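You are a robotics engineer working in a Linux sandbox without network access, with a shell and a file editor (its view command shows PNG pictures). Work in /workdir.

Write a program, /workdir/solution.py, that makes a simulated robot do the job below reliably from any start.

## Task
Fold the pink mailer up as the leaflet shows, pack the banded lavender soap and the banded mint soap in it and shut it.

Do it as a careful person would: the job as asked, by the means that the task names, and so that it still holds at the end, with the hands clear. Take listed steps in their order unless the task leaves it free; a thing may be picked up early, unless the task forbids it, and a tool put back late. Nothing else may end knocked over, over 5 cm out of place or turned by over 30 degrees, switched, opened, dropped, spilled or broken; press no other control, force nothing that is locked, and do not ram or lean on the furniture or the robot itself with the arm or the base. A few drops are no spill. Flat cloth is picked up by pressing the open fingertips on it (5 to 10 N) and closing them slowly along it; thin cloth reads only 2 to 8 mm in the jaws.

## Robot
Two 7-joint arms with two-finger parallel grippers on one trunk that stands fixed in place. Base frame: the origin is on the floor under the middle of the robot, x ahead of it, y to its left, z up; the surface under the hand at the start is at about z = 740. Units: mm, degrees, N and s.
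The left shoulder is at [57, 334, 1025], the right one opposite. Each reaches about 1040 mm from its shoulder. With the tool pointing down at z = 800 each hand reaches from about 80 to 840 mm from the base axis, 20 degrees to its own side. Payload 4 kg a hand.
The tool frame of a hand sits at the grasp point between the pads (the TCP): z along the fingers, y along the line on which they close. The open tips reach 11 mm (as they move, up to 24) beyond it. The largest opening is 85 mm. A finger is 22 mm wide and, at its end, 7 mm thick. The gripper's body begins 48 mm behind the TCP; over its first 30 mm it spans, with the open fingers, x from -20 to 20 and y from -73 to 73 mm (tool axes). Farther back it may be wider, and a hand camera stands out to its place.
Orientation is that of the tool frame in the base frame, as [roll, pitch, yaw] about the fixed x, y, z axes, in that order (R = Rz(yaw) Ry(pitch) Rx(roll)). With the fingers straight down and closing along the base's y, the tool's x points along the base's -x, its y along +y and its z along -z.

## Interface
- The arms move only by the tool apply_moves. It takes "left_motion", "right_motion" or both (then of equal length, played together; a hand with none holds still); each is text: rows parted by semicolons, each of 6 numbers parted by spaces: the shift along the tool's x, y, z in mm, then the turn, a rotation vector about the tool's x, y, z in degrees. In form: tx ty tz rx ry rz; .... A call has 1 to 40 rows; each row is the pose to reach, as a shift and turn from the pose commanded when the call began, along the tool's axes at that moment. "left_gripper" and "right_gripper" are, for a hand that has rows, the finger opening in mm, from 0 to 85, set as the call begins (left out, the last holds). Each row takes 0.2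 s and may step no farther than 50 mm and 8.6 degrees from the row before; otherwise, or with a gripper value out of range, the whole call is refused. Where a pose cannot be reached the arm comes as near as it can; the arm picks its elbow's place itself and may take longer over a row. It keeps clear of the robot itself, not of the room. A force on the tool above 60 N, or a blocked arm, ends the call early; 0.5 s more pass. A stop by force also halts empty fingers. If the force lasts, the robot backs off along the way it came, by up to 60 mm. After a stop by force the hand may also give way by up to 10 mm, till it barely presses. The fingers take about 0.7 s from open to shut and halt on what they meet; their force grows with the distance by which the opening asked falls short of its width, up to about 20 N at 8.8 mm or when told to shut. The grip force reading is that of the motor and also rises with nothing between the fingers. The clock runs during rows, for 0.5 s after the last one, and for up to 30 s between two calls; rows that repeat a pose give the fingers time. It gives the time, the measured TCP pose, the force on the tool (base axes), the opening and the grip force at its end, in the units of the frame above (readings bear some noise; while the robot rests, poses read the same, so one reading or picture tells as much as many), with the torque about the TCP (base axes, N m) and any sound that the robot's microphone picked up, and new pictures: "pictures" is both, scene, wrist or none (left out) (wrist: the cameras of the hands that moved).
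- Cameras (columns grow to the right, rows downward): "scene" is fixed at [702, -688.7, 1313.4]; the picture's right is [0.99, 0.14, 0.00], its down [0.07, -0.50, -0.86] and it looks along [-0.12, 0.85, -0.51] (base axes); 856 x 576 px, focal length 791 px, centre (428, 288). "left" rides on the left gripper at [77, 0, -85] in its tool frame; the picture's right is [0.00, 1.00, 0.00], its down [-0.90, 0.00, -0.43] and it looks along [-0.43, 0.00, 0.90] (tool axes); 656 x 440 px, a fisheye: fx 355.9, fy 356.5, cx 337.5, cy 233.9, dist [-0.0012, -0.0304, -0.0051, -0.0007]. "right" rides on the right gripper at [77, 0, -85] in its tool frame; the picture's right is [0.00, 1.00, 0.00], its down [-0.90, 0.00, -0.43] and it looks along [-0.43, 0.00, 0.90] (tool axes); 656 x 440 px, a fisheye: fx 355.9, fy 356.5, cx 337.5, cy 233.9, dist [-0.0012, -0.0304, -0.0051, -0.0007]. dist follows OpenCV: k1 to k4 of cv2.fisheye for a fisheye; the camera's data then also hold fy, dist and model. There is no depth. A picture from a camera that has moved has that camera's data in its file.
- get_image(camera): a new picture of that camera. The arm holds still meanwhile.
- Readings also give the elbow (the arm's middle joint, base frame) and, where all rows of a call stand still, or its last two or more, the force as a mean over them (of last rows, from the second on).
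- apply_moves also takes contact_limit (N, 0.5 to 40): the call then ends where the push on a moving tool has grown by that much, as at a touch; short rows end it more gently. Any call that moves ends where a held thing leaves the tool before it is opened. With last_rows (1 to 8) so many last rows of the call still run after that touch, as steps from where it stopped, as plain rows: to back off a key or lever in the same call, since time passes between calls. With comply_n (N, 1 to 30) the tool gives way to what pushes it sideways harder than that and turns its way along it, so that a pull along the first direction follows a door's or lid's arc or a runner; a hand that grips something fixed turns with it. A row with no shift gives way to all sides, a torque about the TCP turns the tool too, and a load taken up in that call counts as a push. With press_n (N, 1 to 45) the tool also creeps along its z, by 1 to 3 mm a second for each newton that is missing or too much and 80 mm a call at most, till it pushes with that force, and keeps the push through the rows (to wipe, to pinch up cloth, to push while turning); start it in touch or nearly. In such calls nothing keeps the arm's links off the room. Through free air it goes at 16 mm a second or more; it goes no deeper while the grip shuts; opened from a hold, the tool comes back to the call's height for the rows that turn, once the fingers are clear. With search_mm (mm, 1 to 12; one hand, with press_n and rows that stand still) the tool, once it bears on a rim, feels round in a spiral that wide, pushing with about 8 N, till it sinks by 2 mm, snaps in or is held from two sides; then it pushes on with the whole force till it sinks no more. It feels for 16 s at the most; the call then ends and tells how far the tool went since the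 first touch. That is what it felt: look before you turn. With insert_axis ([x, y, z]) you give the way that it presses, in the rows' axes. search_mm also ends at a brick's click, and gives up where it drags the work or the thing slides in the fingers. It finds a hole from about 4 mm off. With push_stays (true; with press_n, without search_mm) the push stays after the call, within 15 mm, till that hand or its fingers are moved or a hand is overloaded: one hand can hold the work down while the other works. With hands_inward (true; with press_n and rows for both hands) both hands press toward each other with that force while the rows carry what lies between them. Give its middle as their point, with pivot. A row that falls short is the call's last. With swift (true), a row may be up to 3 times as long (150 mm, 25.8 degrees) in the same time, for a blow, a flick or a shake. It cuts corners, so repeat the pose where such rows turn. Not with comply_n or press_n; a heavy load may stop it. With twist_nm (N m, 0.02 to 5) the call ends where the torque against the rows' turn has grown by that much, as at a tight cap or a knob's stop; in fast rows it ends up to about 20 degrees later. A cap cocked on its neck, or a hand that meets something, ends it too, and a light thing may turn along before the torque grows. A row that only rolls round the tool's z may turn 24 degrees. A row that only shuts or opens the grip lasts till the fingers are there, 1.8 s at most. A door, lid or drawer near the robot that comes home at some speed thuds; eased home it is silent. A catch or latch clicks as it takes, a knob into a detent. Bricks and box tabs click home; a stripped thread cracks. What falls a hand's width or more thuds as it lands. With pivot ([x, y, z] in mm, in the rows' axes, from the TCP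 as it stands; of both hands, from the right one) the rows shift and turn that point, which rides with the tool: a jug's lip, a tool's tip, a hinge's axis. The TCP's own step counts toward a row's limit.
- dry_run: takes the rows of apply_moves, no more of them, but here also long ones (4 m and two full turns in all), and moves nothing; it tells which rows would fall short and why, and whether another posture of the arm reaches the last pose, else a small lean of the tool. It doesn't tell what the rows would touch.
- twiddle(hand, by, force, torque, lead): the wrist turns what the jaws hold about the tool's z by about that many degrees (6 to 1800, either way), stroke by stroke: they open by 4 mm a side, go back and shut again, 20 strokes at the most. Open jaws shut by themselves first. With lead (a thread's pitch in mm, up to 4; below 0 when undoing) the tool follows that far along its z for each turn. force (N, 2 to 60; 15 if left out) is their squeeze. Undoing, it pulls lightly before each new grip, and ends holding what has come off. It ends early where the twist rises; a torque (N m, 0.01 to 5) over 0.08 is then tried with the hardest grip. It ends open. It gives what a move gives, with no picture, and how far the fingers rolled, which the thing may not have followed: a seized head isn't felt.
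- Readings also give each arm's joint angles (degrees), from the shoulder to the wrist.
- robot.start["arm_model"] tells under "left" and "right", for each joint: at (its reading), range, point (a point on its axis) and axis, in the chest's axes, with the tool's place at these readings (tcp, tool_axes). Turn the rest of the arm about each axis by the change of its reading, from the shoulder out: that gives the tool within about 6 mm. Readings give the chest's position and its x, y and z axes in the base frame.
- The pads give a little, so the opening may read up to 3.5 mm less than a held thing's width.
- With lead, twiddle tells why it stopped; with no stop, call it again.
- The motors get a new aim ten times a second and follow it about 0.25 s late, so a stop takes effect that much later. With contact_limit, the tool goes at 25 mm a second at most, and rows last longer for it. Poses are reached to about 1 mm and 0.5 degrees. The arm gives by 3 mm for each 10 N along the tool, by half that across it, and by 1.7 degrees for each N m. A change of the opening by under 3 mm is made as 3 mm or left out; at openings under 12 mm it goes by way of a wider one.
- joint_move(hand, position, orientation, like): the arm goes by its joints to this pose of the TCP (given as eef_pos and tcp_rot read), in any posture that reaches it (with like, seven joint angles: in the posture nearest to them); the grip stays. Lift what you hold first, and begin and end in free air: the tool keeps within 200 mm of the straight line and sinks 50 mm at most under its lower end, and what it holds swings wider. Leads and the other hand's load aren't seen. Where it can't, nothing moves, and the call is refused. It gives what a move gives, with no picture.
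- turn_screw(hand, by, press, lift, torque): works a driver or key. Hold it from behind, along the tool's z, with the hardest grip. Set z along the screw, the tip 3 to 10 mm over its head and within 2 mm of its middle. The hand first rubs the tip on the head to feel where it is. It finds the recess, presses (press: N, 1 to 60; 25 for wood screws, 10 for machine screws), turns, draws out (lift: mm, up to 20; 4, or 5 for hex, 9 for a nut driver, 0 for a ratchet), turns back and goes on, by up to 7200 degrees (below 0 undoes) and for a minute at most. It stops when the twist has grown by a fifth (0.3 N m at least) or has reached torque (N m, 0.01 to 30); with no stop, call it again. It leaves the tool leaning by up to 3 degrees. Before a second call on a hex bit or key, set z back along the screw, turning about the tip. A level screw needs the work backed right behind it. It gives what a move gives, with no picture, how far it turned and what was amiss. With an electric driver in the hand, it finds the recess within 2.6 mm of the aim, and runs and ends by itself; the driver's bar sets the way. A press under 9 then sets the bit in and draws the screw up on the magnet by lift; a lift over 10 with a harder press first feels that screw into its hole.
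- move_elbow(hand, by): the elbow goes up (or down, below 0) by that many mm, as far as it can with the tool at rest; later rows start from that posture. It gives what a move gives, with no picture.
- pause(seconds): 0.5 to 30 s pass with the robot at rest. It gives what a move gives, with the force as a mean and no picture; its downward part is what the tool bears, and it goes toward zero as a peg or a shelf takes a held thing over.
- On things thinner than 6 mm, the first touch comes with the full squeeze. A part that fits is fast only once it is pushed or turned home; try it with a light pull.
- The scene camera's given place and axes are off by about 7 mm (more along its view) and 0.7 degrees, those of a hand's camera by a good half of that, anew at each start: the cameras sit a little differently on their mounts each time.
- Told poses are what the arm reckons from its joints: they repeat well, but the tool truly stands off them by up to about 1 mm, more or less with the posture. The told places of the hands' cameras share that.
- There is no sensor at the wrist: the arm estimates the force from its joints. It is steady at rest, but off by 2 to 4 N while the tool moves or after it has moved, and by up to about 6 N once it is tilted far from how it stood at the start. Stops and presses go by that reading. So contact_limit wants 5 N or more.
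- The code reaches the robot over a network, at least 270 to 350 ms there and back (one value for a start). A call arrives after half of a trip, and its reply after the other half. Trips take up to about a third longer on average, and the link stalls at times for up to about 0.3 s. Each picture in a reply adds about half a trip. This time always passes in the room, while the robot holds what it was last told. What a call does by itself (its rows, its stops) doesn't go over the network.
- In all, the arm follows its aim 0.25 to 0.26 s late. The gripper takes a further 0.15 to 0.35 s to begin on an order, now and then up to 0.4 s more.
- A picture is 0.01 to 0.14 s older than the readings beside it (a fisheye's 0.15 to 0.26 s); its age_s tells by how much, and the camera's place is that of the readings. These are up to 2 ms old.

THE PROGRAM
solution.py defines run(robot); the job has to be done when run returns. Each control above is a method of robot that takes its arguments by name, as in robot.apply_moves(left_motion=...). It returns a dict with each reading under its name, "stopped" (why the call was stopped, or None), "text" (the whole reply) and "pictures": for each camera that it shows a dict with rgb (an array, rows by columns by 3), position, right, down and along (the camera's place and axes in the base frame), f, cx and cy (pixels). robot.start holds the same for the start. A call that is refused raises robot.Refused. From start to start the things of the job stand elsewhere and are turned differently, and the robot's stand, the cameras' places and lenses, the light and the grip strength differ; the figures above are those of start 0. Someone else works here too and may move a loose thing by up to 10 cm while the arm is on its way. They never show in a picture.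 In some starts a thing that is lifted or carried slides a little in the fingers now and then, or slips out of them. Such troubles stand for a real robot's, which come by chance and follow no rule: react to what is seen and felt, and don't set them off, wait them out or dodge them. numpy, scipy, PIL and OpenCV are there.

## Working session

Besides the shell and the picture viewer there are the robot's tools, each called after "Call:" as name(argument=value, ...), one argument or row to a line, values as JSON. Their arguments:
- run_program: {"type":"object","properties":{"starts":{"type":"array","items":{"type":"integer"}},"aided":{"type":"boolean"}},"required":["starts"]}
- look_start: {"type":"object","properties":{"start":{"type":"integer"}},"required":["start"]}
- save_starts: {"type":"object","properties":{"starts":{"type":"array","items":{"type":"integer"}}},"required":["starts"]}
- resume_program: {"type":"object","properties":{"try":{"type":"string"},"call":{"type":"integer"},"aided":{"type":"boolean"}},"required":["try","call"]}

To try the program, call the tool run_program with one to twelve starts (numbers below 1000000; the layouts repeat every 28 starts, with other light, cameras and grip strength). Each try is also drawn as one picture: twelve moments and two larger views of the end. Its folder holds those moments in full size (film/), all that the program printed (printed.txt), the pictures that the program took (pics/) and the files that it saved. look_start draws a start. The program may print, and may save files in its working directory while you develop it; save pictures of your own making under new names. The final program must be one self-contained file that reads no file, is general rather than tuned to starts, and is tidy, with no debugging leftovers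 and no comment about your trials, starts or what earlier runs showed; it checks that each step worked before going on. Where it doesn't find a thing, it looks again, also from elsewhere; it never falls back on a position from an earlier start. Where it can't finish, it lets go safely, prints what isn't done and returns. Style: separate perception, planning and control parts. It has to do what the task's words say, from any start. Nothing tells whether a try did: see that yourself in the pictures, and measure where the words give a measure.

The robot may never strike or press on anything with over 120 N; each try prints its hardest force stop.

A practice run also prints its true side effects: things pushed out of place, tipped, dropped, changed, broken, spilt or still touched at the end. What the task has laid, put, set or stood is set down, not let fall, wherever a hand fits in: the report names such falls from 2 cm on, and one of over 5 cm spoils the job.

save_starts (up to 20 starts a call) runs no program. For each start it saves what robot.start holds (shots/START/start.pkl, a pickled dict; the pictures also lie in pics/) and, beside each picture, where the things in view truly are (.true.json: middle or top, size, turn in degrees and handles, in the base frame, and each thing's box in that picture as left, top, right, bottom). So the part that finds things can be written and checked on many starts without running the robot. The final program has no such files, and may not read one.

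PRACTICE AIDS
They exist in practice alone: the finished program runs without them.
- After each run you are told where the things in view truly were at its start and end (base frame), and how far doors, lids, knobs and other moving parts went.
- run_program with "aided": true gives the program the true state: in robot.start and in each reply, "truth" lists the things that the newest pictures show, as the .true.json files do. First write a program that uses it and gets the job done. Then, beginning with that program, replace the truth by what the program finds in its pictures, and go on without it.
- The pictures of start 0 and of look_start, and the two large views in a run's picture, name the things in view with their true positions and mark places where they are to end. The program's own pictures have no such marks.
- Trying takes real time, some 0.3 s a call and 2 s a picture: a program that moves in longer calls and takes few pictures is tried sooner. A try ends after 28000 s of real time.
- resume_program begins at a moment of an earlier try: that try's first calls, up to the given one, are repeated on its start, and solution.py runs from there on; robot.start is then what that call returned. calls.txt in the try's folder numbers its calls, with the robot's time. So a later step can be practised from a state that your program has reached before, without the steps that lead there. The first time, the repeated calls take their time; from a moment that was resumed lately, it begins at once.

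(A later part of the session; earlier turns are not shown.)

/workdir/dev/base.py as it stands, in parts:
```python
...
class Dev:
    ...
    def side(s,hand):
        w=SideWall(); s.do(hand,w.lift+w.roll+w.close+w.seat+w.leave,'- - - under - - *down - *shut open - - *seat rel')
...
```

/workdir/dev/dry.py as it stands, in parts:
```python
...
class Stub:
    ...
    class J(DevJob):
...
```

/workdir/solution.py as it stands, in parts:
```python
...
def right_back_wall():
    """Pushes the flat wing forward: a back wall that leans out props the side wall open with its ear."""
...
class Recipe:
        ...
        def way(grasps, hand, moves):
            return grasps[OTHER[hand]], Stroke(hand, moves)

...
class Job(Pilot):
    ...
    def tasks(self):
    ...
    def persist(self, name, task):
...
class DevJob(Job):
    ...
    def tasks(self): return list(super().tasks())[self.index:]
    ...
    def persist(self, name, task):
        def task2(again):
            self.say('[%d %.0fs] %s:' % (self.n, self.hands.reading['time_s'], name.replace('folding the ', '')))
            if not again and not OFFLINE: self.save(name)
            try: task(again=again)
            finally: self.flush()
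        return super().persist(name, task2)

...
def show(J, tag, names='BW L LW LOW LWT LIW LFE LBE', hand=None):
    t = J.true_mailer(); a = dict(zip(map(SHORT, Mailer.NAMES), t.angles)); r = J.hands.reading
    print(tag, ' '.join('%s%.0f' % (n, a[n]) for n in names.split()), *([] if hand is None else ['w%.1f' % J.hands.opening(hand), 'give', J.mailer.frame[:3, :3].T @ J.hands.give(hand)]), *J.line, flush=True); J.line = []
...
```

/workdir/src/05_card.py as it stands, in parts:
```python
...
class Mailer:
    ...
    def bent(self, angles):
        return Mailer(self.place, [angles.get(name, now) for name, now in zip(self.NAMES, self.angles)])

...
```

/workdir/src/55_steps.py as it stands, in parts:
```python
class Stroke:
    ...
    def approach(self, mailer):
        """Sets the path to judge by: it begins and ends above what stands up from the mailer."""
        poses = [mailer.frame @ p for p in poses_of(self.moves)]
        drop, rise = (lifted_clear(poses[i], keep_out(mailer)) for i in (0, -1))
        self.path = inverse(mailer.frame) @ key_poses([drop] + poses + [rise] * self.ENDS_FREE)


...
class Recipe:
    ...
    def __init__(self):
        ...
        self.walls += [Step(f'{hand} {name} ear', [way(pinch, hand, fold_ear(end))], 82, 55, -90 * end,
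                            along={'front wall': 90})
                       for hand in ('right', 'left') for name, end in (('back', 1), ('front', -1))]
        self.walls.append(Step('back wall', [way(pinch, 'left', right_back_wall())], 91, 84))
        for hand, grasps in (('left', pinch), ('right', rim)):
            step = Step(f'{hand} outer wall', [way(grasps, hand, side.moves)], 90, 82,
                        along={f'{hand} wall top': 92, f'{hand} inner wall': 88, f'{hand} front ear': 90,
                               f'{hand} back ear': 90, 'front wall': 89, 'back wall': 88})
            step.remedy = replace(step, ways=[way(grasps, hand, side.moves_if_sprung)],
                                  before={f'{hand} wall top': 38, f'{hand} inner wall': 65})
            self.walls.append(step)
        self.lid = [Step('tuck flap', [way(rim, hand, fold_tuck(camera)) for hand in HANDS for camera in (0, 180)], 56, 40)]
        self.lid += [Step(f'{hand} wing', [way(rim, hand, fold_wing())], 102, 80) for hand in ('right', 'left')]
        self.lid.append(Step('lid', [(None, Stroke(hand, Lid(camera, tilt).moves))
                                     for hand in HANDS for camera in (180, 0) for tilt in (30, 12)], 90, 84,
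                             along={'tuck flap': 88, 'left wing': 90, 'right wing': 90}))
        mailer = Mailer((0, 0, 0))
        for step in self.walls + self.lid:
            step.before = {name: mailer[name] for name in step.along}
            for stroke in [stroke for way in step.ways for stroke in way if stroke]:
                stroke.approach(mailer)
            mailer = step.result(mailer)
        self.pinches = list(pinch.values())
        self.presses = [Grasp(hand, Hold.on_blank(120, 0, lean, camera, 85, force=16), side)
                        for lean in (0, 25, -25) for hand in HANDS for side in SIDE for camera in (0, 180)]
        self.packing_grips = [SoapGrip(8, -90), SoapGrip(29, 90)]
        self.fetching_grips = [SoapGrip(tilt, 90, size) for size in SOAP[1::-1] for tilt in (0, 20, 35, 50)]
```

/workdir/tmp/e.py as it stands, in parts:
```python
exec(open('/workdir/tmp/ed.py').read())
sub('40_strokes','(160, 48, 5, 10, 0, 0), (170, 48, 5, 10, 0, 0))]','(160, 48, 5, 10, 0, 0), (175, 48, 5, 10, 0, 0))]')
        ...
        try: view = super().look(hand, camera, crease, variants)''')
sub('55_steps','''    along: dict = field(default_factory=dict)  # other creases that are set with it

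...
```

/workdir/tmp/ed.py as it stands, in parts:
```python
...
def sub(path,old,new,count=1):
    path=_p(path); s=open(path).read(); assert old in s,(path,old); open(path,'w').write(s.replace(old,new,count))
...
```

```bash
cd /workdir && cat src/30_arm.py src/50_route.py dev/log.py dev/dry.py dev/all.sh
```

```text
# ======================================================================================== planning

# Balls that cover the hand with its camera and plug: x, y, z in the tool's frame, and radius.
HAND_BALLS = np.array([(0, 22, -5, 28), (0, -22, -5, 28), (0, 35, -60, 32), (0, -35, -60, 32), (0, 0, -110, 42),
                       (0, 0, -160, 46), (82, 0, -100, 26), (56, 25, -154, 32), (56, -25, -154, 32),
                       (-44, 0, -106, 22), (0, 0, -210, 46)], float)
# Balls along the arm: between which two joints, how far along, and radius.
ARM_BALLS = ((5, 6, 0.5, 46), (5, 6, 0, 52), (3, 5, 0.8, 48), (3, 5, 0.6, 48), (3, 5, 0.4, 48), (3, 5, 0.2, 50),
             (3, 5, 0, 60), (1, 3, 0.8, 52), (1, 3, 0.6, 52), (1, 3, 0.4, 52))
RADII = np.r_[HAND_BALLS[:, 3], [ball[3] for ball in ARM_BALLS]]


class Arm:
    """Kinematics of one arm. Every method takes many postures at once."""

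    LEVER = 300.0  # mm that count as much as one radian

    def __init__(self, start, hand):
        model = start['arm_model'][hand]
        chest = pose(start['chest position'], np.array(start['chest axes']).T)
        self.reading = np.array(model['at'])
        low, high = np.array(model['range']).T
        # The elbow is kept bent, and the wrist is never turned over: it takes a wide swing to turn it back.
        self.low = np.maximum(low, (-180, -180, -180, 15, -150, -55, -180))
        self.high = np.minimum(high, (180, 180, 180, 180, 150, 180, 180))
        self.points = apply(chest, model['point'])
        self.axes = np.array(model['axis']) @ chest[:3, :3].T
        self.axes /= np.linalg.norm(self.axes, axis=1, keepdims=True)
        self.cross = np.cross(np.eye(3), self.axes[:, None])
        self.tool = chest @ pose(model['tcp'], from_rotvec(to_rotvec(np.array(model['tool_axes']).T)))
        straight, points, axes = self.forward(np.zeros((1, 7)))
        self.senses = np.sign(axes[0].sum(1))
        self.straight_tool = straight[0, :3, :3]
        self.shoulder = np.r_[points[0, 0, :2], points[0, 1, 2]]
        self.upper, self.fore, self.hand = np.diff(np.r_[points[0, [1, 3, 5], 2], straight[0, 2, 3]])

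    def forward(self, joints):
        """Tool poses, joint points and joint axes."""
        count = len(joints)
        change = np.radians(joints - self.reading)[..., None, None]
        turns = np.eye(3) + np.sin(change) * self.cross + (1 - np.cos(change)) * (self.cross @ self.cross)
        rotation, point = np.tile(np.eye(3), (count, 1, 1)), np.tile(self.points[0], (count, 1))
        points, axes = np.empty((count, 7, 3)), np.empty((count, 7, 3))
        links = np.diff(np.vstack([self.points, self.tool[:3, 3]]), axis=0)
        for i in range(7):
            points[:, i], axes[:, i] = point, rotation @ self.axes[i]
            rotation = rotation @ turns[:, i]
            point = point + rotation @ links[i]
        tool = np.tile(np.eye(4), (count, 1, 1))
        tool[:, :3, :3], tool[:, :3, 3] = rotation @ self.tool[:3, :3], point
        return tool, points, axes

    def solve(self, joints, goals, rounds, keep_elbow=False):
        """Least joint motion to the goals. Gives the joints and by how much they fall short."""
        for i in range(rounds + 1):
            tool, points, axes = self.forward(joints)
            turn = np.cross(tool[:, :3, :3], goals[..., :3, :3], axis=-2).sum(-1) / 2
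            error = np.hstack([goals[..., :3, 3] - tool[:, :3, 3], turn * self.LEVER])
            short = np.linalg.norm(error, axis=1)
            if i == rounds or short.max() < 0.5:
                return joints, short
            jacobian = np.concatenate([np.cross(axes, tool[:, None, :3, 3] - points), axes * self.LEVER], 2)
            if keep_elbow:
                jacobian[:, 2] = 0
            normal = jacobian.transpose(0, 2, 1) @ jacobian + 100 * np.eye(6)
            change = np.degrees(jacobian @ np.linalg.solve(normal, error[..., None]))[..., 0]
            joints = joints + change / np.maximum(1, np.abs(change).max(1, keepdims=True) / 30)

    def postures(self, goals, rolls):
        """For each goal, the postures with the given rolls of the upper arm."""
        goals, roll = np.repeat(goals, len(rolls), axis=0), np.tile(rolls, len(goals))
        wrist = goals[:, :3, 3] - self.hand * goals[:, :3, 2] - self.shoulder
        span = np.linalg.norm(wrist, axis=1)
        elbow = (span ** 2 - self.upper ** 2 - self.fore ** 2) / (2 * self.upper * self.fore)
        elbow = np.degrees(np.arccos(np.clip(elbow, -0.9, 0.98)))
        x, y, z = self.fore * sin(elbow) * cos(roll), self.fore * sin(elbow) * sin(roll), self.upper + self.fore * cos(elbow)
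        lift = np.degrees(np.arccos(np.clip(wrist[:, 2] / np.hypot(x, z), -1, 1)) - np.arctan2(x, z))
        swing = bearing(wrist) - np.degrees(np.arctan2(y, x * cos(lift) + z * sin(lift)))
        forearm = rot('ZYZ', np.c_[swing, lift, roll]) @ rot('y', elbow[:, None])
        rest = forearm.transpose(0, 2, 1) @ goals[:, :3, :3] @ self.straight_tool.T
        tilt = np.degrees(np.arccos(np.clip(rest[:, 2, 2], -1, 1)))
        bend = np.where((rest[:, :1, 2] < 0) & (tilt[:, None] < 40), -1, 1)
        joints = np.c_[swing, lift, roll, elbow, bearing(rest[:, :, 2] * bend), tilt * bend[:, 0],
                       bearing(rest[:, 2] * bend * (-1, 1, 1))]
        return wrap(self.solve(joints * self.senses, goals, 4, keep_elbow=True)[0])

    def follow(self, joints, path):
        """Joints along paths (one per posture), as the robot moves them, and the worst shortfall."""
        course, worst = [], 0
        for i in range(path.shape[1]):
            joints, short = self.solve(joints, path[:, i], 3)
            course.append(joints)
            worst = np.maximum(worst, short)
        return np.stack(course, 1), worst

    def margin(self, joints):
        """Degrees left to the nearest joint limit, or to the wrist's singular posture."""
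        limits = np.minimum(joints - self.low, self.high - joints)
        singular = np.hypot(joints[..., 5], 0.4 * wrap(joints[..., 4] - 90, 180))
        return np.minimum(limits.min(-1), singular - 4)

    def balls(self, joints):
        """Middles of the balls that cover hand and arm."""
        tool, points, _ = self.forward(joints.reshape(-1, 7))
        hand = HAND_BALLS[:, :3] @ tool[:, :3, :3].transpose(0, 2, 1) + tool[:, None, :3, 3]
        arm = np.stack([points[:, a] * (1 - t) + points[:, b] * t for a, b, t, _ in ARM_BALLS], 1)
        return np.concatenate([hand, arm], 1).reshape(*joints.shape[:-1], -1, 3)


def key_poses(poses, step=60, turn=16):
    """A path thinned out or filled in to about even steps, for judging it."""
    kept = [poses[0]]
    for candidate in poses[1:-1]:
        change = inverse(kept[-1]) @ candidate
        if np.linalg.norm(change[:3, 3]) > step / 2 or np.linalg.norm(to_rotvec(change[:3, :3])) > turn / 2:
            kept.append(candidate)
    return np.array(kept[:1] + subdivide(kept[0], kept[1:] + poses[-1:], step, turn))


def keep_out(mailer):
    """The box around all that stands up from the mailer: its frame and two corners."""
    points = mailer.locate(EDGE_PANELS, EDGE_POINTS)
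    points = np.vstack([points[points[:, 2] > 15], [(-HALF_WIDTH, -HALF_DEPTH, 0), (HALF_WIDTH, HALF_DEPTH, 0)]])
    return mailer.frame, points.min(0), points.max(0)


def box_clearance(balls, radii, frame, low, high):
    local = apply(inverse(frame), balls)
    return (np.linalg.norm(np.maximum(0, np.maximum(low - local, local - high)), axis=-1) - radii).min(-1)


def trunk_clearance(balls):
    """Distance from the robot's mast and from the plate that its arms stand on."""
    mast = (np.linalg.norm(balls[..., :2], axis=-1) - RADII - 45).min(-1)
    count = len(HAND_BALLS) + 4
    return np.minimum(mast, box_clearance(balls[..., :count, :], RADII[:count], np.eye(4), (-130, -430, 0), (130, 430, 900)))


def arm_clearance(balls, others, hands_too=True):
    squares = (balls ** 2).sum(-1)[..., None] + (others ** 2).sum(-1)[..., None, :] - 2 * balls @ others.swapaxes(-1, -2)
    gaps = np.sqrt(abs(squares)) - (RADII[:, None] + RADII)
    if not hands_too:
        gaps[..., :len(HAND_BALLS), :len(HAND_BALLS)] = np.inf
    return gaps.min((-1, -2))


def lifted_clear(hand_pose, box, extra=0):
    for height in range(0, 300, 15):
        balls = apply(raised(hand_pose, height), HAND_BALLS[:, :3])
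        if box_clearance(balls, HAND_BALLS[:, 3], *box) > 20 and (balls[:, 2] - HAND_BALLS[:, 3]).min() > TABLE_Z + 60:
            break
    return raised(hand_pose, height + extra)


@dataclass
class Trip:
    """A hand that is to get from where it is to the first of some poses, in a posture that suits them all."""
    hand: str
    joints: np.ndarray
    now: np.ndarray
    poses: list
    mailer: Mailer
    others: np.ndarray          # balls of the other arm
    other_holds: bool           # the hands then work side by side
    passing: np.ndarray = None  # balls of the other arm on the way that it will take later

    @property
    def obstacles(self):
        return {'others': self.others, 'hands_too': not self.other_holds, 'passing': self.passing}


@dataclass
class Route:
    """Up from where the hand is, over by the joints, and down to where its work begins."""
    rise: np.ndarray
    swings: list  # of (pose, joints)
    score: float


class Planner:
    """Judges paths by the room that they leave to the joints and around the arm.

    A score is in degrees of joint travel; a clearance counts half a degree for each mm.
    """

    ROLLS = np.arange(-75.0, 76, 15)
    AMPLE = 22.0

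    def __init__(self, start, room):
        self.arms = {hand: Arm(start, hand) for hand in HANDS}
        self.room = room

    def work_scores(self, hand, paths, **obstacles):
        """For each path and each roll of the upper arm, the joints along the path and their score."""
        joints = self.arms[hand].postures(paths[:, 0], self.ROLLS)
        course, short = self.arms[hand].follow(joints, np.repeat(paths, len(self.ROLLS), axis=0))
        course = course.reshape(len(paths), len(self.ROLLS), -1, 7)
        return course, self.course_scores(hand, course, short.reshape(len(paths), -1), **obstacles)

    def course_scores(self, hand, course, short, others=None, hands_too=True, passing=None, box=None):
        arm = self.arms[hand]
        balls = arm.balls(course)
        clearance = np.minimum(trunk_clearance(balls), self.room.clearance(balls, RADII) + 10)
        if box:
            clearance = np.minimum(clearance, box_clearance(balls, RADII, *box) + 20)
        if others is not None:
            clearance = np.minimum(clearance, arm_clearance(balls, others, hands_too) + 10)
        if passing is not None:
            clearance = np.minimum(clearance, arm_clearance(balls[..., -1:, :, :], passing, False).min(-1)[..., None] + 20)
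        return np.minimum(arm.margin(course), clearance / 2).min(-1) - 3 * np.maximum(0, short - 2)

    def suits(self, trip, joints, drop):
        """The score of a posture, with the hand above the first pose, for a trip's work."""
        course, short = self.arms[trip.hand].follow(joints[None], key_poses([drop] + trip.poses)[None])
        return self.course_scores(trip.hand, course, short, **trip.obstacles)[0]

    def air_clearance(self, balls, others, box):
        """Least clearance on ways through free air; it counts a little more where an end of the way is tight."""
        clearance = np.minimum.reduce([trunk_clearance(balls), self.room.clearance(balls, RADII),
                                       arm_clearance(balls, others), box_clearance(balls, RADII, *box),
                                       (balls[..., 2] - RADII).min(-1) - TABLE_Z - 30])
        return clearance.min(-1) + np.clip(20 - np.minimum(clearance[..., 0], clearance[..., -1]), 0, 15)

    def swing_clearance(self, trip, first, last, box):
        """Least clearance on the straight ways in joint space from one posture to each of some others."""
        balls = self.arms[trip.hand].balls(first + (last - first)[:, None] * np.linspace(0, 1, 15)[:, None])
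        # The robot takes another way where the tool would stray or sink too far.
        tips = balls[..., :2, :].mean(-2)
        chord = tips[:, :1] + (tips[:, -1:] - tips[:, :1]) * np.linspace(0, 1, 15)[:, None]
        stray = np.linalg.norm(tips[:, :, None] - chord[:, None], axis=-1).min(-1).max(-1)
        sink = tips[:, [0, -1], 2].min(1) - tips[..., 2].min(1)
        return np.minimum(self.air_clearance(balls, trip.others, box), np.minimum(220 - stray, 75 - sink).clip(-5))

    def straight_way(self, trip):
        """Poses that lead up, straight over and to above the trip's first pose, if that leaves ample room."""
        arm, box = self.arms[trip.hand], keep_out(trip.mailer)
        for turns, more in ((0, 0), (1, 0), (0, 50), (1, 50)):
            rise, drop = lifted_clear(trip.now, box, more), lifted_clear(trip.poses[0], box, more)
            way, upward = [rise] + glide(rise, drop, turns), key_poses([trip.now, rise])
            (course,), (short,) = arm.follow(trip.joints[None], np.concatenate([upward, key_poses(way, 40)])[None])
            if (short < 2 and arm.margin(course).min() > 12
                    and self.air_clearance(arm.balls(course[len(upward):]), trip.others, box) > 24
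                    and self.suits(trip, course[-1], drop) > self.AMPLE - 4):
                return way
        return None

    def route(self, trip):
        """The best way by the joints."""
        arm, box, best = self.arms[trip.hand], keep_out(trip.mailer), None
        rest = self.resting_pose(trip.hand, trip.mailer.place)
        stops = arm.postures(rest[None], self.ROLLS[3:8:2])
        for rise_more, drop_more in ((0, 0), (60, 60), (120, 0), (0, 120), (140, 140)):
            rise, drop = lifted_clear(trip.now, box, rise_more), lifted_clear(trip.poses[0], box, drop_more)
            ((*_, risen),), (short,) = arm.follow(trip.joints[None], key_poses([trip.now, rise])[None])
            (courses,), (scores,) = self.work_scores(trip.hand, key_poses([drop] + trip.poses)[None], **trip.obstacles)
            strain = 3 * max(0, short - 2) + 2 * max(0, min(8, arm.margin(trip.joints)) - arm.margin(risen))
            goals, scores = courses[:, 0], np.minimum(scores, self.AMPLE) - strain - (rise_more + drop_more) / 100
            for stop, first_leg in [(None, np.inf)] + list(zip(stops, self.swing_clearance(trip, risen, stops, box))):
                origin = risen if stop is None else stop
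                clearance = np.minimum(first_leg, self.swing_clearance(trip, origin, goals, box))
                total = scores - np.maximum(0, 30 - clearance) - np.abs(goals - origin).max(1) / 60 - 5 * (stop is not None)
                i = total.argmax()
                if best is None or total[i] > best.score:
                    best = Route(rise, ([] if stop is None else [(rest, stop)]) + [(drop, goals[i])], total[i])
            if best.score > self.AMPLE - 6:
                break
        return best

    def resting_pose(self, hand, work):
        """High up, and turned outward from the work."""
        x, y, _ = self.arms[hand].shoulder
        away = np.clip(bearing(work[:2] - (x, y)) - 60 * SIDE[hand], -90, 90)
        return tool((x + 370 * cos(away), y + 370 * sin(away), TABLE_Z + 360), away)

    def look_pose(self, hand, target, camera, height, others=None):
        """Fingers pointing at a spot on the table from as nearly overhead as the arm allows."""
        toward = bearing(self.arms[hand].shoulder[:2] - target)
        leans, turns = np.reshape(np.meshgrid([0, 12, 24, 36, 48, 56], [0, -30, 30]), (2, -1))
        poses = np.array([backed(tool((*target, TABLE_Z), camera + turn, leaning(toward, lean)), height / cos(lean))
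                          for lean, turn in zip(leans, turns)])
        scores = self.work_scores(hand, poses[:, None], others=others)[1].max(1)
        return poses[(np.minimum(scores, self.AMPLE) - leans / 4 - abs(turns) / 10).argmax()]

# ---- development wrapper
import time, pickle, traceback, zlib, base64
np.set_printoptions(precision=1, suppress=True, linewidth=200)
OFFLINE = False
SHORT = lambda n: ''.join(w[0] for w in n.split()).upper()

class DevJob(Job):
    VERBOSE = False
    def __init__(self, robot):
        super().__init__(robot)
        self.truth, self.line, self.t0, self.n = {}, [], time.time(), 0
        self.spent = {}
        hands = self.hands; call, picture = hands.call, hands.picture
        def note(o):
            self.n += 1
            for t in o.get('truth') or []: self.truth[t['name']] = t
        def call2(control, **kw):
            t = hands.reading['time_s']
            try: return call(control, **kw)
            finally:
                c = self.spent.setdefault(control, [0, 0]); c[0] += 1; c[1] += round(hands.reading['time_s'] - t)
                note(hands.reading)
                if hands.reading['stopped']: self.say('STOP[%d] %s' % (self.n, hands.reading['stopped'][:70]))
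                if hands.reading.get('heard'): self.say('heard:' + hands.reading['heard'])
        def picture2(camera):
            o = robot.get_image(camera=camera); note(o); self.pics.append((camera, o['pictures'][camera], o.get('truth'))); return o['pictures'][camera]
        hands.call, hands.picture, self.pics = call2, picture2, []
        route = self.planner.route
        def route2(trip):
            r = route(trip)
            if r.score < -8: pickle.dump({**trip.__dict__, 'mailer': (trip.mailer.place, trip.mailer.angles)}, open('%sroute_%03d.pkl' % ('/workdir/tmp/' * OFFLINE, self.n), 'wb'))
            self.last_route[trip.hand] = 'rt%s%.0f(%s)' % (trip.hand[0], r.score, self.why(trip, r)) if r.score < 4 or self.VERBOSE else None
            return r
        self.last_route, self.index = {}, 0
        if 'STATE' in globals(): self.restore(pickle.loads(zlib.decompress(base64.b64decode(STATE))))
        self.planner.route = route2
    def why(self, trip, r):
        P = self.planner; arm = P.arms[trip.hand]; others, joints, now, poses, mailer, other_holds = trip.others, trip.joints, trip.now, trip.poses, trip.mailer, trip.other_holds
        drop, q = r.swings[-1]; course, short = arm.follow(q[None], key_poses([drop] + poses)[None]); balls = arm.balls(course)
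        risen, sh = arm.follow(joints[None], key_poses([now, r.rise])[None]); legs = [risen[0, -1]] + [q for _, q in r.swings]
        sw = min(P.swing_clearance(trip, a, b[None], keep_out(mailer))[0] for a, b in zip(legs, legs[1:]))
        v = dict(j=arm.margin(course).min(), t=trunk_clearance(balls).min() / 2, r=P.room.clearance(balls, RADII).min() / 2 + 5, a=arm_clearance(balls, others, not other_holds).min() / 2 + 5, sw=sw - 15, sh=15 - 3 * short[0], up=15 - 3 * sh[0])
        return ' '.join('%s%.0f' % (k, x + 15 * (k == 'sw')) for k, x in v.items() if x < 12) + ' x%d' % len(r.swings) * (len(r.swings) > 1)
    def travel(self, hand, *a, **k):
        self.last_route[hand] = None
        try: super().travel(hand, *a, **k)
        finally:
            if self.last_route.get(hand): self.say(self.last_route[hand])
    def grasps(self):
        K = self.recipe; return K.pinches + K.presses + [g for s in K.walls + K.lid for g, _ in s.ways]
    def save(self, name):
        R = self.planner.room; self.index += 1
        pickle.dump(dict(index=self.index - 1, n=self.n, cameras={k: c.__dict__ for k, c in self.cameras.items()}, place=self.mailer.place, angles=self.mailer.angles, soaps=self.soaps, packed=self.packed,
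                         heights=R.heights.astype(np.int16), table=np.array(R.table, np.uint8), grasp=None if self.grasp is None else self.grasps().index(self.grasp), grasp_place=self.grasp_place,
                         aim=self.hands.aim, commanded=self.hands.commanded, width=self.hands.width), open('state_%03d.pkl' % self.n, 'wb'))
    def restore(self, s):
        for k, c in self.cameras.items(): c.__dict__.update(s['cameras'][k])
        self.mailer = Mailer(s['place'], s['angles']); self.soaps, self.packed, self.index, self.n = s['soaps'], s['packed'], s['index'], s['n']
        def carve(R, *a): R.heights, R.table = s['heights'].astype(float), s['table']
        old, Room.carve = Room.carve, carve; self.planner.room = Room([0]); Room.carve = old; self.sites = Sites(self.planner)
        self.grasp, self.grasp_place = None if s['grasp'] is None else self.grasps()[s['grasp']], s['grasp_place']
        if s['aim']: self.hands.aim, self.hands.commanded, self.hands.width = s['aim'], s['commanded'], s['width']
    def tasks(self): return list(super().tasks())[self.index:]
    def say(self, text): self.line.append(text)
    def flush(self):
        if self.line: print(' '.join(self.line), flush=True); self.line = []
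    def true_mailer(self):
        t = self.truth.get('pink mailer')
        if t is None: return None
        return Mailer((*t['centre'][:2], t['yaw']), [self.truth.get('pink mailer ' + n.replace('wing', 'lid wing'), {}).get('now', 0) for n in Mailer.NAMES])
    def errors(self):
        t = self.true_mailer()
        if t is None: return ''
        d = place_of(inverse(t.frame) @ self.mailer.frame)
        return 'e(%.1f %.1f %.1f)' % tuple(d) + ''.join(' %s%.0f/%.0f' % (SHORT(n), a, b) for n, a, b in zip(Mailer.NAMES, self.mailer.angles, t.angles) if abs(a - b) > 7)
    def look(self, hand, camera=-90, crease=None, variants=({},)):
        try: view = super().look(hand, camera, crease, variants)
        finally: self.say('L%d%s' % (self.n, hand[0]) + (' %s=%.0f' % (SHORT(crease), self.mailer[crease]) if crease else '') + ' ' + self.errors())
        return view
    def survey(self):
        super().survey(); self.say('%s %s' % (self.mailer.place, self.errors()))
        for n, p in self.soaps.items():
            t = self.truth.get('banded %s soap' % n)
            self.say('%s %s' % (n[0], p.round()) + (' e%s' % np.r_[p[:2] - t['centre'][:2], wrap(p[2] + 90 - t['yaw'], 180)] if t else ''))
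    def slide(self, grasp, poses, goal):
        self.say('slide%s %s>%s' % (grasp.hand[0], self.mailer.place.round(), goal.round())); super().slide(grasp, poses, goal)
    def pick_up(self, name, grips, halves=()):
        pick = super().pick_up(name, grips, halves)
        self.say('pick %s %s t%d s%d sc%.0f w%.0f' % (name[0], pick.hand[0], pick.grip.tilt, pick.grip.size, pick.score, self.hands.opening(pick.hand))); return pick
    def perform(self, stroke, *a, **k):
        self.say(('G' if isinstance(stroke, Grasp) else 'S') + '%d%s' % (self.n, stroke.hand[0])); super().perform(stroke, *a, **k)
    def persist(self, name, task):
        def task2(again):
            self.say('[%d %.0fs] %s:' % (self.n, self.hands.reading['time_s'], name.replace('folding the ', '')))
            if not again and not OFFLINE: self.save(name)
            try: task(again=again)
            finally: self.flush()
        return super().persist(name, task2)

def run(robot):
    job = DevJob(robot)
    try: experiment(job) if 'experiment' in globals() else job.run()
    except Exception: job.flush(); print(traceback.format_exc()[-1200:])
    t = job.true_mailer()
    if t is not None: print(' '.join('%s%.0f' % (SHORT(n), a) for n, a in zip(Mailer.NAMES[1:], t.angles[1:])))
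    print('calls', job.n, 'sim %.0f real %.0f' % (job.hands.reading['time_s'], time.time() - job.t0), job.spent)
    if not OFFLINE:
        pickle.dump(([(c, {k: v for k, v in p.items() if k != 'rgb'}, t) for c, p, t in job.pics], {k: c.__dict__ for k, c in job.cameras.items()}), open('log.pkl', 'wb'))

def show(J, tag, names='BW L LW LOW LWT LIW LFE LBE', hand=None):
    t = J.true_mailer(); a = dict(zip(map(SHORT, Mailer.NAMES), t.angles)); r = J.hands.reading
    print(tag, ' '.join('%s%.0f' % (n, a[n]) for n in names.split()), *([] if hand is None else ['w%.1f' % J.hands.opening(hand), 'give', J.mailer.frame[:3, :3].T @ J.hands.give(hand)]), *J.line, flush=True); J.line = []
def stepwise(J, stroke, names, tag=''):
    F = J.mailer.frame; J.travel(stroke.hand, [F @ p for p in poses_of(stroke.moves)])
    for i, m in enumerate(stroke.moves):
        J.hands.play(stroke.hand, [m], F); show(J, '%s%d' % (tag, i), names, stroke.hand)
def watch(J, tag, names, n=4, dt=3):
    out = []
    for i in range(n):
        t = J.true_mailer(); a = dict(zip(map(SHORT, Mailer.NAMES), t.angles)); out.append('/'.join('%.1f' % a[n] for n in names.split())); J.hands.call('pause', seconds=dt)
    print(tag, names, *out, flush=True)
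def go(J, hand, moves, names, tag):
    s = Stroke(hand, moves); F = J.mailer.frame; H = J.hands; J.travel(hand, [F @ p for p in poses_of(s.moves)])
    for i, m in enumerate(s.moves):
        H.play(hand, [m], F); J.say('F%s' % (F[:3, :3].T @ H.reading[hand + '_force']).round()); show(J, '%s%d' % (tag, i), names, hand)
"""Whole job, kinematics only. usage: dry.py [-v] start..."""
import os,re; os.environ['OMP_NUM_THREADS']=os.environ['OPENBLAS_NUM_THREADS']='1'
exec(open('/workdir/tmp/env.py').read())
exec(compile(open('/workdir/dev/log.py').read(),'log.py','exec'))
OFFLINE=True
class Stub:
    class Refused(Exception): pass
    def __init__(s,S):
        s.A={h:Arm(S,h) for h in HANDS}; s.q={h:np.array(S[h+'_joint angles']) for h in HANDS}; s.cmd={h:s.A[h].forward(s.q[h][None])[0][0] for h in HANDS}
        s.t=0; s.w={h:85 for h in HANDS}; s.start={**S,**s.reply()}; s.job=None; s.seen={}
    def reply(s,text=''):
        o={'time_s':s.t,'stopped':None,'text':text}
        for h in HANDS: o.update({h+'_eef_pos':s.cmd[h][:3,3],h+'_tcp_rot':roll_pitch_yaw(s.cmd[h][:3,:3]),h+'_joint angles':s.q[h].copy(),h+'_grip_width':s.w[h]})
        return o
    def check(s,h,C):
        A=s.A[h]; B=A.balls(C); O=s.A[OTHER[h]].balls(s.q[OTHER[h]]); J=s.job
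        lim=np.minimum(C-A.low,A.high-C).min(0); j=lim.argmin()
        for k,v,th in (('j%d'%(j+1),lim[j],6),('mg',A.margin(C).min(),3),('arms',arm_clearance(B,O,not J.holds(OTHER[h])).min(),5),('room',J.planner.room.clearance(B,RADII).min(),0),('trunk',trunk_clearance(B).min(),5)):
            if v<th: J.say('!%d%s:%s=%.0f'%(J.n,h[0],k,v)); J.bad.append(v)
    def apply_moves(s,contact_limit=None,**kw):
        text=''
        for h in HANDS:
            if kw.get(h+'_motion'):
                v=np.array([r.split() for r in kw[h+'_motion'].split(';')],float); rows=np.array([s.cmd[h]@pose(r[:3],from_rotvec(r[3:])) for r in v])
                (C,),(sh,)=s.A[h].follow(s.q[h][None],rows[None]); s.q[h]=C[-1]; s.cmd[h]=rows[-1]; s.check(h,C)
                if sh>3: s.job.say('!short%.0f'%sh); s.job.bad.append(-sh)
        s.t+=len(rows)*.2+.85; return s.reply(text)
    def joint_move(s,hand,position,orientation,like):
        like=np.array(like); s.t+=abs(like-s.q[hand]).max()/20+1.3; s.check(hand,np.linspace(s.q[hand],like,20)); s.q[hand]=like; s.cmd[hand]=pose(position,rot('xyz',orientation)); return s.reply()
    def pause(s,seconds): s.t+=seconds+.3; return s.reply()
play0=Hands.play
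Hands.play=lambda s,h,moves,F,carrying=False: play0(s,h,[replace(m,holds=None,push=0) for m in moves],F,carrying)
def dry(st,seed=0):
    S,T,R,m,soaps=setup(st); t=T['pink mailer']; robot=Stub(start(st)); rng=np.random.default_rng(seed+st); g=globals()
    class J(DevJob):
        bad=[]; kick=np.zeros(3); slides=0
        def survey(s): s.mailer=Mailer((*t['centre'][:2],t['yaw'])); s.planner.room=R; s.soaps=dict(zip(SOAPS,soaps)); s.laid={}
        def view(s,c): robot.t+=.5; s.n+=1
        def perform(s,stroke,*a,**k):
            super().perform(stroke,*a,**k)
            if not isinstance(stroke,Grasp) and s.mailer['right back ear']<10: s.kick=rng.normal(0,1,3)*(2,2,3)
        def slide(s,*a): s.slides+=1; super().slide(*a)
        def put_down(s,pick,laid,o):
            super().put_down(pick,laid,o)
            if np.linalg.norm(laid[:2,3]-s.mailer.place[:2])<70: s.laid[pick.name]=np.array([40*SIDE[pick.half],0])
        def say(s,text):
            if '-v' in sys.argv or text[0] in '!' or text.startswith(('rt','slide','pick')): super().say(text)
        def flush(s):
            if '-v' in sys.argv: super().flush()
    job=robot.job=J(robot)
    def fm(views,expected,*a,**k):
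        m=expected.at(expected.place+job.kick); job.kick=np.zeros(3); return m
    g['find_mailer']=fm; g['locate_soap']=lambda v,name,room,near=None: near if near is not None else dict(zip(SOAPS,soaps))[name]
    g['soap_in_box']=lambda v,name,m: job.laid.get(name)
    t0=time.time()
    import io,contextlib; out=io.StringIO()
    with contextlib.redirect_stdout(sys.stdout if '-v' in sys.argv else out):
        try: job.run()
        except Exception: print(traceback.format_exc()[-900:])
    text=out.getvalue().replace('The mailer is folded, packed and shut.\n','ok').replace('\n',' / ')
    print('== %d %s sim %.0f cpu %.0f jm %s: %s %s'%(st,m.place.round(),robot.t,time.time()-t0,job.spent.get('joint_move'),re.sub(r' sc14| w85| s50|(?<=pick)( )','',' '.join(job.line)).replace('pickl l t8 ','').replace('pickm r t8 ','').replace('slide','').replace('. ',' ').replace('.]',']').replace('[ ','[').replace('  ',' '),text),flush=True)
if __name__=='__main__':
    for st in [a for a in sys.argv[1:] if a[0]!='-']: dry(int(st))
cd /workdir; A="${@:-$(seq 0 27)}"; echo $A | tr ' ' '\n' | xargs -P 2 -n 1 python dev/dry.py 2>&1 | sort -k2 -n | cut -c1-600
```

```bash
cd /workdir && cat tmp/ed.py && cat tmp/env.py && python - <<'E'
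exec(open('tmp/ed.py').read())
sub('55_steps',"""            for stroke in [stroke for way in step.ways for stroke in way if stroke]:
                stroke.approach(mailer)
""","""            for stroke in [stroke for way in step.ways for stroke in way if stroke]:
                stroke.approach(mailer)
            if step.remedy:
                step.remedy.ways[0][1].approach(mailer.bent({**step.remedy.before, step.crease: 45}))
""")
E
time bash dev/all.sh
```

```text
def _p(path): return '/workdir/'+path if '/' in path else '/workdir/src/%s.py'%path
def sub(path,old,new,count=1):
    path=_p(path); s=open(path).read(); assert old in s,(path,old); open(path,'w').write(s.replace(old,new,count))
def cut(path,first,last,new):
    path=_p(path); s=open(path).read(); a=s.index(first); b=s.index(last,a) if last else len(s); open(path,'w').write(s[:a]+new+s[b:])
import os; os.environ['OMP_NUM_THREADS']=os.environ['OPENBLAS_NUM_THREADS']='1'
exec(open('/workdir/tmp/t2.py').read().split("if __name__")[0])
def setup(s):
    if glob.glob('/workdir/runs/*_start%d/survey.pkl'%s): S,T,C,V,m,tp,_=surveyed(s)
    else:
        S=start(s); T=truth(s); C={c:Camera(c) for c in S['pictures']}; V=[View(p,C[c]) for c,p in S['pictures'].items()]
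        t=T['pink mailer']; m=Mailer([*t['centre'][:2],t['yaw']]); m,_,_=fit_mailer(V,m,list(C.values()))
    soaps=[np.array([*T['banded %s soap'%n]['centre'][:2],T['banded %s soap'%n]['yaw']-90]) for n in SOAPS]
    return S,T,Room(V,m),m,soaps
== 0 [562.  -2. -56.] sim 962 cpu 37 jm [38, 277]: l [562 -3 -53]>[520 -30 -100] l [523 -28 -102]>[520 -30 -90] pickm l t35 pickm l t8 ok
== 1 [ 580. -163.  -43.] sim 997 cpu 42 jm [37, 266]: r [577 -156 -40]>[460 -60 -90] l [461 -60 -88]>[520 -120 -80] rtl-5(r11 sw22 x2) rtl-2(r10 sw20) pickm r t50 pickm r t8 ok
== 2 [403. -71. -89.] sim 1070 cpu 53 jm [45, 335]: r [398 -67 -86]>[380 -0 -70] r [379  2 -69]>[420 -0 -70] pickl l t0 r [418  0 -70]>[540 210 -90] pickm r t8 ok
== 3 [563.  -6. -39.] sim 1040 cpu 53 jm [41, 292]: pickl l t0 rtl-2(r9 sw20) l [573 -11 -38]>[480  90 -100] l [483  90 -104]>[480 90 -90] l [479 89 -93]>[540 -90 -70] rtl3(j9 x2) l [540 -90 -70]>[500 -30 -90] rtl1(sw20) pickm l t29 ok
== 4 [551. -48. -70.] sim 1077 cpu 43 jm [42, 312]: l [554 -49 -65]>[440 -30 -60] l [439 -30 -65]>[460 -0 -80] l [461  1 -80]>[520 -90 -80] pickm r t29 ok
== 5 [555. -54. -60.] sim 947 cpu 22 jm [36, 254]: l [551 -52 -60]>[500 -90 -90] !80r:j6=6 !81r:j6=6 l [500 -88 -91]>[540 -90 -80] pickm r t29 ok
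== 6 [576. -27. -58.] sim 1021 cpu 22 jm [37, 283]: l [578 -18 -62]>[480 -0 -90] l [481  4 -94]>[520 -0 -90] pickm r t35 s78 pickm r t8 ok
== 7 [594. -66. -63.] sim 989 cpu 23 jm [34, 247]: pickl l t0 l [594 -62 -67]>[480  0 -90] l [479  2 -90]>[520 -0 -90] pickm r t29 ok
== 8 [434. -78. -86.] sim 958 cpu 18 jm [35, 263]: pickl l t0 l [427 -85 -87]>[520 30 -90] sc8 pickm r t8 ok
== 9 [ 356. -109.  -92.] sim 1051 cpu 27 jm [35, 287]: l [356 -108 -92]>[380 -90 -40] l [380 -87 -46]>[340 -60 -80] pickl l t0 l [339 -64 -77]>[480 180 -100] sc10 pickm r t8 ok
== 10 [517.   7. -70.] sim 1025 cpu 48 jm [28, 201]: l [517  6 -72]>[460 30 -90] l [460 30 -94]>[540 -90 -80] rtl-7(r9 sw22 x2) rtl-2(r9 sw21) l [540 -90 -80]>[560 -90 -80] pickm r t29 ok
== 11 [507. -96. -48.] sim 1013 cpu 27 jm [36, 259]: r [509 -90 -46]>[520 -120 -100] l [519 -117 -99]>[520 -120 -70] rtl-4(j8 sw25 x2) l [520 -120 -70]>[520 -120 -80] pickm r t20 s78 pickm r t8 ok
== 12 [ 617. -166.  -61.] sim 1000 cpu 22 jm [42, 277]: l [618 -160 -62]>[500 -120 -90] l [497 -122 -92]>[520 -120 -80] pickm r t50 s78 pickm r t8 ok
== 13 [579.  47. -24.] sim 986 cpu 22 jm [26, 175]: pickl l t0 l [583 44 -20]>[480  90 -100] l [485  91 -103]>[540 30 -90] pickm r t50 sc10 pickm r t8 ok
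== 14 [573.  11. -28.] sim 1047 cpu 39 jm [26, 191]: pickl l t0 l [568 12 -29]>[440 90 -60] r [440 91 -57]>[480 30 -90] l [478 35 -93]>[540  0 -80] rtl3( x2) rtl-1(r11 sw20) pickm l t50 pickm l t8 ok
== 15 [567.   9. -48.] sim 1088 cpu 52 jm [39, 276]: r [568  6 -43]>[500  0 -120] l [501  3 -123]>[520  0 -100] l [520  0 -99]>[640 -60 -60] rtl-0(r12 sw25 x2) rtl3(r12 sw23) l [640 -60 -60]>[520 30 -80] pickm l t35 s78 rtl2(r11 sw25) pickm l t8 sc12 l [520 30 -80]>[540 -30 -80] !398l:room=-1 ok
== 16 [ 621. -134.  -40.] sim 1075 cpu 38 jm [40, 298]: l [625 -128 -37]>[520 -90 -100] l [520 -90 -107]>[520 -90 -90] l [520 -88 -88]>[520 -90 -70] rtl-1(j6 x2) l [520 -90 -70]>[540 -90 -80] pickm r t35 s78 pickm r t8 ok
== 17 [593. -38. -40.] sim 1102 cpu 44 jm [35, 245]: pickl l t0 rtl2(r10 sw26) l [595 -37 -42]>[480 -0 -90] l [474 -3 -86]>[520 -30 -80] l [520 -30 -80]>[540 -30 -80] pickm r t29 ok
== 18 [564.  -1. -49.] sim 1098 cpu 49 jm [35, 245]: r [567  1 -44]>[460  0 -60] pickl l t20 l [459  1 -55]>[460 30 -80] l [467 28 -74]>[520 -30 -80] rtl-7(r10 sw20 x2) rtl-3(r9 sw20) l [520 -30 -80]>[540 -30 -80] pickm r t29 sc9 ok
== 19 [ 456. -588.  -44.] sim 1024 cpu 26 jm [29, 232]: pickl r t0 r [455 -587 -44]>[400 -330 -90] l [400 -329 -90]>[480 -300 -90] pickl r t8 pickm r t20 r [481 -301 -84]>[480 -330 -70] rtl4(sw21) ok
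== 20 [365. -92. -62.] sim 1037 cpu 25 jm [38, 274]: pickl l t0 rtl-2(r9 sw22) l [366 -92 -62]>[440 180 -40] r [440 183 -37]>[340 120 -80] r [340 118 -83]>[480 180 -100] pickm r t8 ok
== 21 [560. 365.   9.] sim 1060 cpu 73 jm [34, 265]: pickl l t0 l [558 363  9]>[400 330 -90] r [404 333 -98]>[400 330 -90] r [398 328 -91]>[440 330 -90] !225l:j4=5 l [438 328 -83]>[480 360 -80] pickm l t35 pickm l t8 ok
== 22 [385.  85. -85.] sim 1022 cpu 18 jm [40, 302]: rtr3(sw20) r [387 89 -92]>[500 150 -100] pickl l t50 sc2 rtl2(sw14) pickm r t8 ok
== 23 [355. -14. -66.] sim 1034 cpu 24 jm [30, 223]: pickl l t0 l [356 -12 -66]>[400 210 -70] r [396 211 -77]>[340 120 -80] r [343 122 -79]>[480 180 -100] pickm r t8 ok
== 24 [674.  13. 103.] sim 1006 cpu 35 jm [41, 304]: r [674 11 103]>[520 -30 -100] !10l:j6=1 !10l:mg=1 rtl-25(j1 sw7) !14l:j6=1 !14l:mg=1 !14l:arms=-20 rtl-14(sw-4) pickl l t0 pickm r t50 pickm r t8 ok
== 25 [518. -47. -66.] sim 870 cpu 7 jm [20, 168]: l [522 -47 -59]>[560  0 -80] pickm r t29 ok
== 26 [ 404. -387.  -91.] sim 943 cpu 20 jm [20, 152]: pickl r t0 r [405 -385 -91]>[400 -270 -60] r [401 -274 -52]>[480 -300 -90] pickl r t8 pickm r t29 sc9 ok
== 27 [ 604. -128.  -16.] sim 1008 cpu 24 jm [39, 281]: l [603 -127 -14]>[526 -108 -65] l [523 -107 -69]>[560 -150 -90] pickm r t50 pickm r t8 ok
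real	8m33.775s
user	15m38.226s
sys	0m39.674s
```

```bash
cd /workdir && ls -t tmp/*.py | head -8 && ls runs | tail -14 && cat tmp/x6.py && ls runs/045_start245 && cat runs/045_start245/printed.txt | tail -22 | cut -c1-260
```

```text
tmp/e.py
tmp/x6.py
tmp/ed.py
tmp/g1.py
tmp/x5.py
tmp/x4.py
tmp/x3.py
tmp/x2.py
041_start22
042_start0
042_start22
043_start0
044_start0
045_start237
045_start245
046_start245
047_start245
048_start245
049_start245
050_start245
051_start245
052_start245
def experiment(J):
    T=J.tasks()
    for name,task in T[:6]:
        J.persist(name,task); show(J,'   =','BW L FW RBE LBE RFE LFE')
    S=SideWall(); r=S.roll[2].poses
    go(J,'left',S.lift+S.roll[:2]+[Move(r[:3]),Move(r[3:6]),Move(r[6:8]),Move(r[8:])]+S.close+S.seat,'BW L LW FW LOW LWT LIW LFE LBE','s')
    print(J.true_mailer().place, J.mailer.place)
calls.txt
film
film.png
log.pkl
pics
printed.txt
route_226.pkl
solution.py
state_000.pkl
state_019.pkl
state_060.pkl
state_090.pkl
state_127.pkl
state_147.pkl
state_168.pkl
state_181.pkl
state_203.pkl
state_215.pkl
state_224.pkl
state_342.pkl
[0 0s] finding the things: [558.  362.7   8.9] e(-0.0 -0.3 -0.1) l [ 340.  551. -258.] e[-3.5 -0.4  1.9] m [865. 587. -41.] e[-5.4  2.4  2.4]
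[19 61s] front wall: pick l l t0 s50 sc14 w50 STOP[29] stopped in row 18 (left hand): the force on the tool changed by as muc G31l L37r e(-0.3 -0.1 -0.0) slidel [558. 363.   9.]>[400. 330. -90.] L42r e(-0.2 -0.3 0.1) G43l L51r e(-0.5 -0.5 0.1) S51r L60r FW=38 
[60 182s] front wall: G61l L69r e(-0.3 -0.7 -0.4) slidel [473. 333. -42.]>[400. 330. -90.] L74r e(-0.2 -1.0 0.1) G75l L81r e(0.1 -0.7 0.2) S81r L90r FW=77 e(-0.6 -0.1 0.1)
[90 269s] back wall: G93r L103l e(-0.6 -0.4 -0.0) FW77/90 slider [444. 327. -65.]>[400. 330. -90.] L108l e(0.3 0.0 -0.1) FW77/90 G110r L116l e(0.2 -0.0 -0.2) S116l L127l BW=27 e(0.4 0.7 0.1)
[127 386s] back wall: G129l L137r e(0.4 0.2 0.3) S137r L147r BW=85 e(-0.2 -0.0 0.2) LBE1/-8 RBE1/-8
[147 460s] right back ear: STOP[148] stopped in row 3 (left hand): the held thing left the tool; the comman G149l L158r e(0.0 0.0 0.3) FW77/90 LBE1/-8 RBE1/-8 S158r L168r RBE=83 e(-0.2 0.3 0.3) FW77/90 BW85/74 LBE1/-8
[168 529s] right front ear: S168r L181r RFE=81 e(0.6 -1.7 0.1) FW77/90 BW85/74 LBE1/-8
[181 577s] left back ear: G184r L193l e(1.3 0.0 0.0) FW77/90 BW85/74 LBE1/-8 S193l L203l LBE=85 e(1.0 -0.6 0.0) FW77/90 BW85/75
[203 640s] left front ear: S203l L215l LFE=80 e(1.2 -0.7 0.0) FW77/90 BW85/76
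[215 671s] back wall: S215l L224l BW=80 e(0.4 -1.1 0.1) FW77/90
[224 697s] left outer wall: G226r L236l e(0.8 -0.2 0.1) FW77/90 slider [405. 330. -94.]>[440. 330. -90.] L241l e(0.7 0.0 0.1) FW77/90 S241l STOP[251] stopped in row 2 (left hand): the held thing left the tool; the comman STOP[257] stopped in row 2 (left hand):
Trouble in folding the left outer wall: it stands at 31 degrees
[266 818s] left outer wall: L269l LOW=30 e(0.8 -1.8 -0.2) FW89/80 BW88/77 LOW30/40 LWT92/34 LIW88/68 LFE90/82 G269r L278l e(0.4 -0.0 -0.4) BW88/77 LOW30/40 LWT92/34 LIW88/68 S278l
Trouble in folding the left outer wall: the left jaws stopped at 56 mm
[292 883s] left outer wall: L296l LOW=31 e(0.8 -0.8 -0.2) FW89/80 BW88/79 LOW31/41 LWT92/34 LIW88/68 LFE90/82 G296r L305l e(0.7 0.4 -0.2) BW88/78 LOW31/41 LWT92/34 LIW88/68 S305l
Trouble in folding the left outer wall: the left jaws stopped at 57 mm
[319 954s] left outer wall: L323l LOW=29 e(1.4 -1.1 -0.5) FW89/80 LOW29/40 LWT92/34 LIW88/68 LFE90/82 LBE90/79 G323r L332l e(0.7 0.5 0.2) BW88/81 LOW29/40 LWT92/34 LIW88/68 LBE90/79 S332l
Trouble in folding the left outer wall: the left jaws stopped at 57 mm
[342 1019s] taking the hands away: STOP[345] stopped in row 2 (left hand): the held thing left the tool; the comman
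Not done: folding the left outer wall, folding the right outer wall, packing the lavender soap, packing the mint soap, folding the tuck flap, folding the right wing, folding the left wing, folding the lid
FW80 BW82 L-0 TF1 LOW46 LWT34 LIW68 LFE80 LBE87 LW1 ROW-0 RWT-0 RIW-0 RFE82 RBE88 RW0
calls 347 sim 1032 real 2124 {'apply_moves': [229, 675], 'joint_move': [40, 323], 'pause': [6, 38]}
```

```bash
cd /workdir && python - <<'E'
exec(open('tmp/ed.py').read())
sub('55_steps',"""            step.remedy = replace(step, ways=[way(grasps, hand, side.moves_if_sprung)],
""","""            step.remedy = replace(step, ways=[way(grasps, hand, right_back_wall() + side.moves_if_sprung)],
""")
E
cat > tmp/x7.py <<'E'
def experiment(J):
    T=J.tasks()
    J.TRIES=3
    name,task=T[1]
    J.mailer=J.mailer.bent({'front wall':90})
    ok=J.persist(name,task); show(J,'   =%s'%ok,'BW L FW LOW LWT LIW LBE LFE')
E
./mk runs/045_start245/state_215.pkl tmp/x7.py && python -c "import ast;ast.parse(open('/workdir/solution.py').read())" && python dev/dry.py 21 | cut -c1-300
```

```text
== 21 [560. 365.   9.] sim 1060 cpu 68 jm [34, 265]: pickl l t0 l [558 363  9]>[400 330 -90] r [404 333 -98]>[400 330 -90] r [398 328 -91]>[440 330 -90] !225l:j4=5 l [438 328 -83]>[480 360 -80] pickm l t35 pickm l t8 ok
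```

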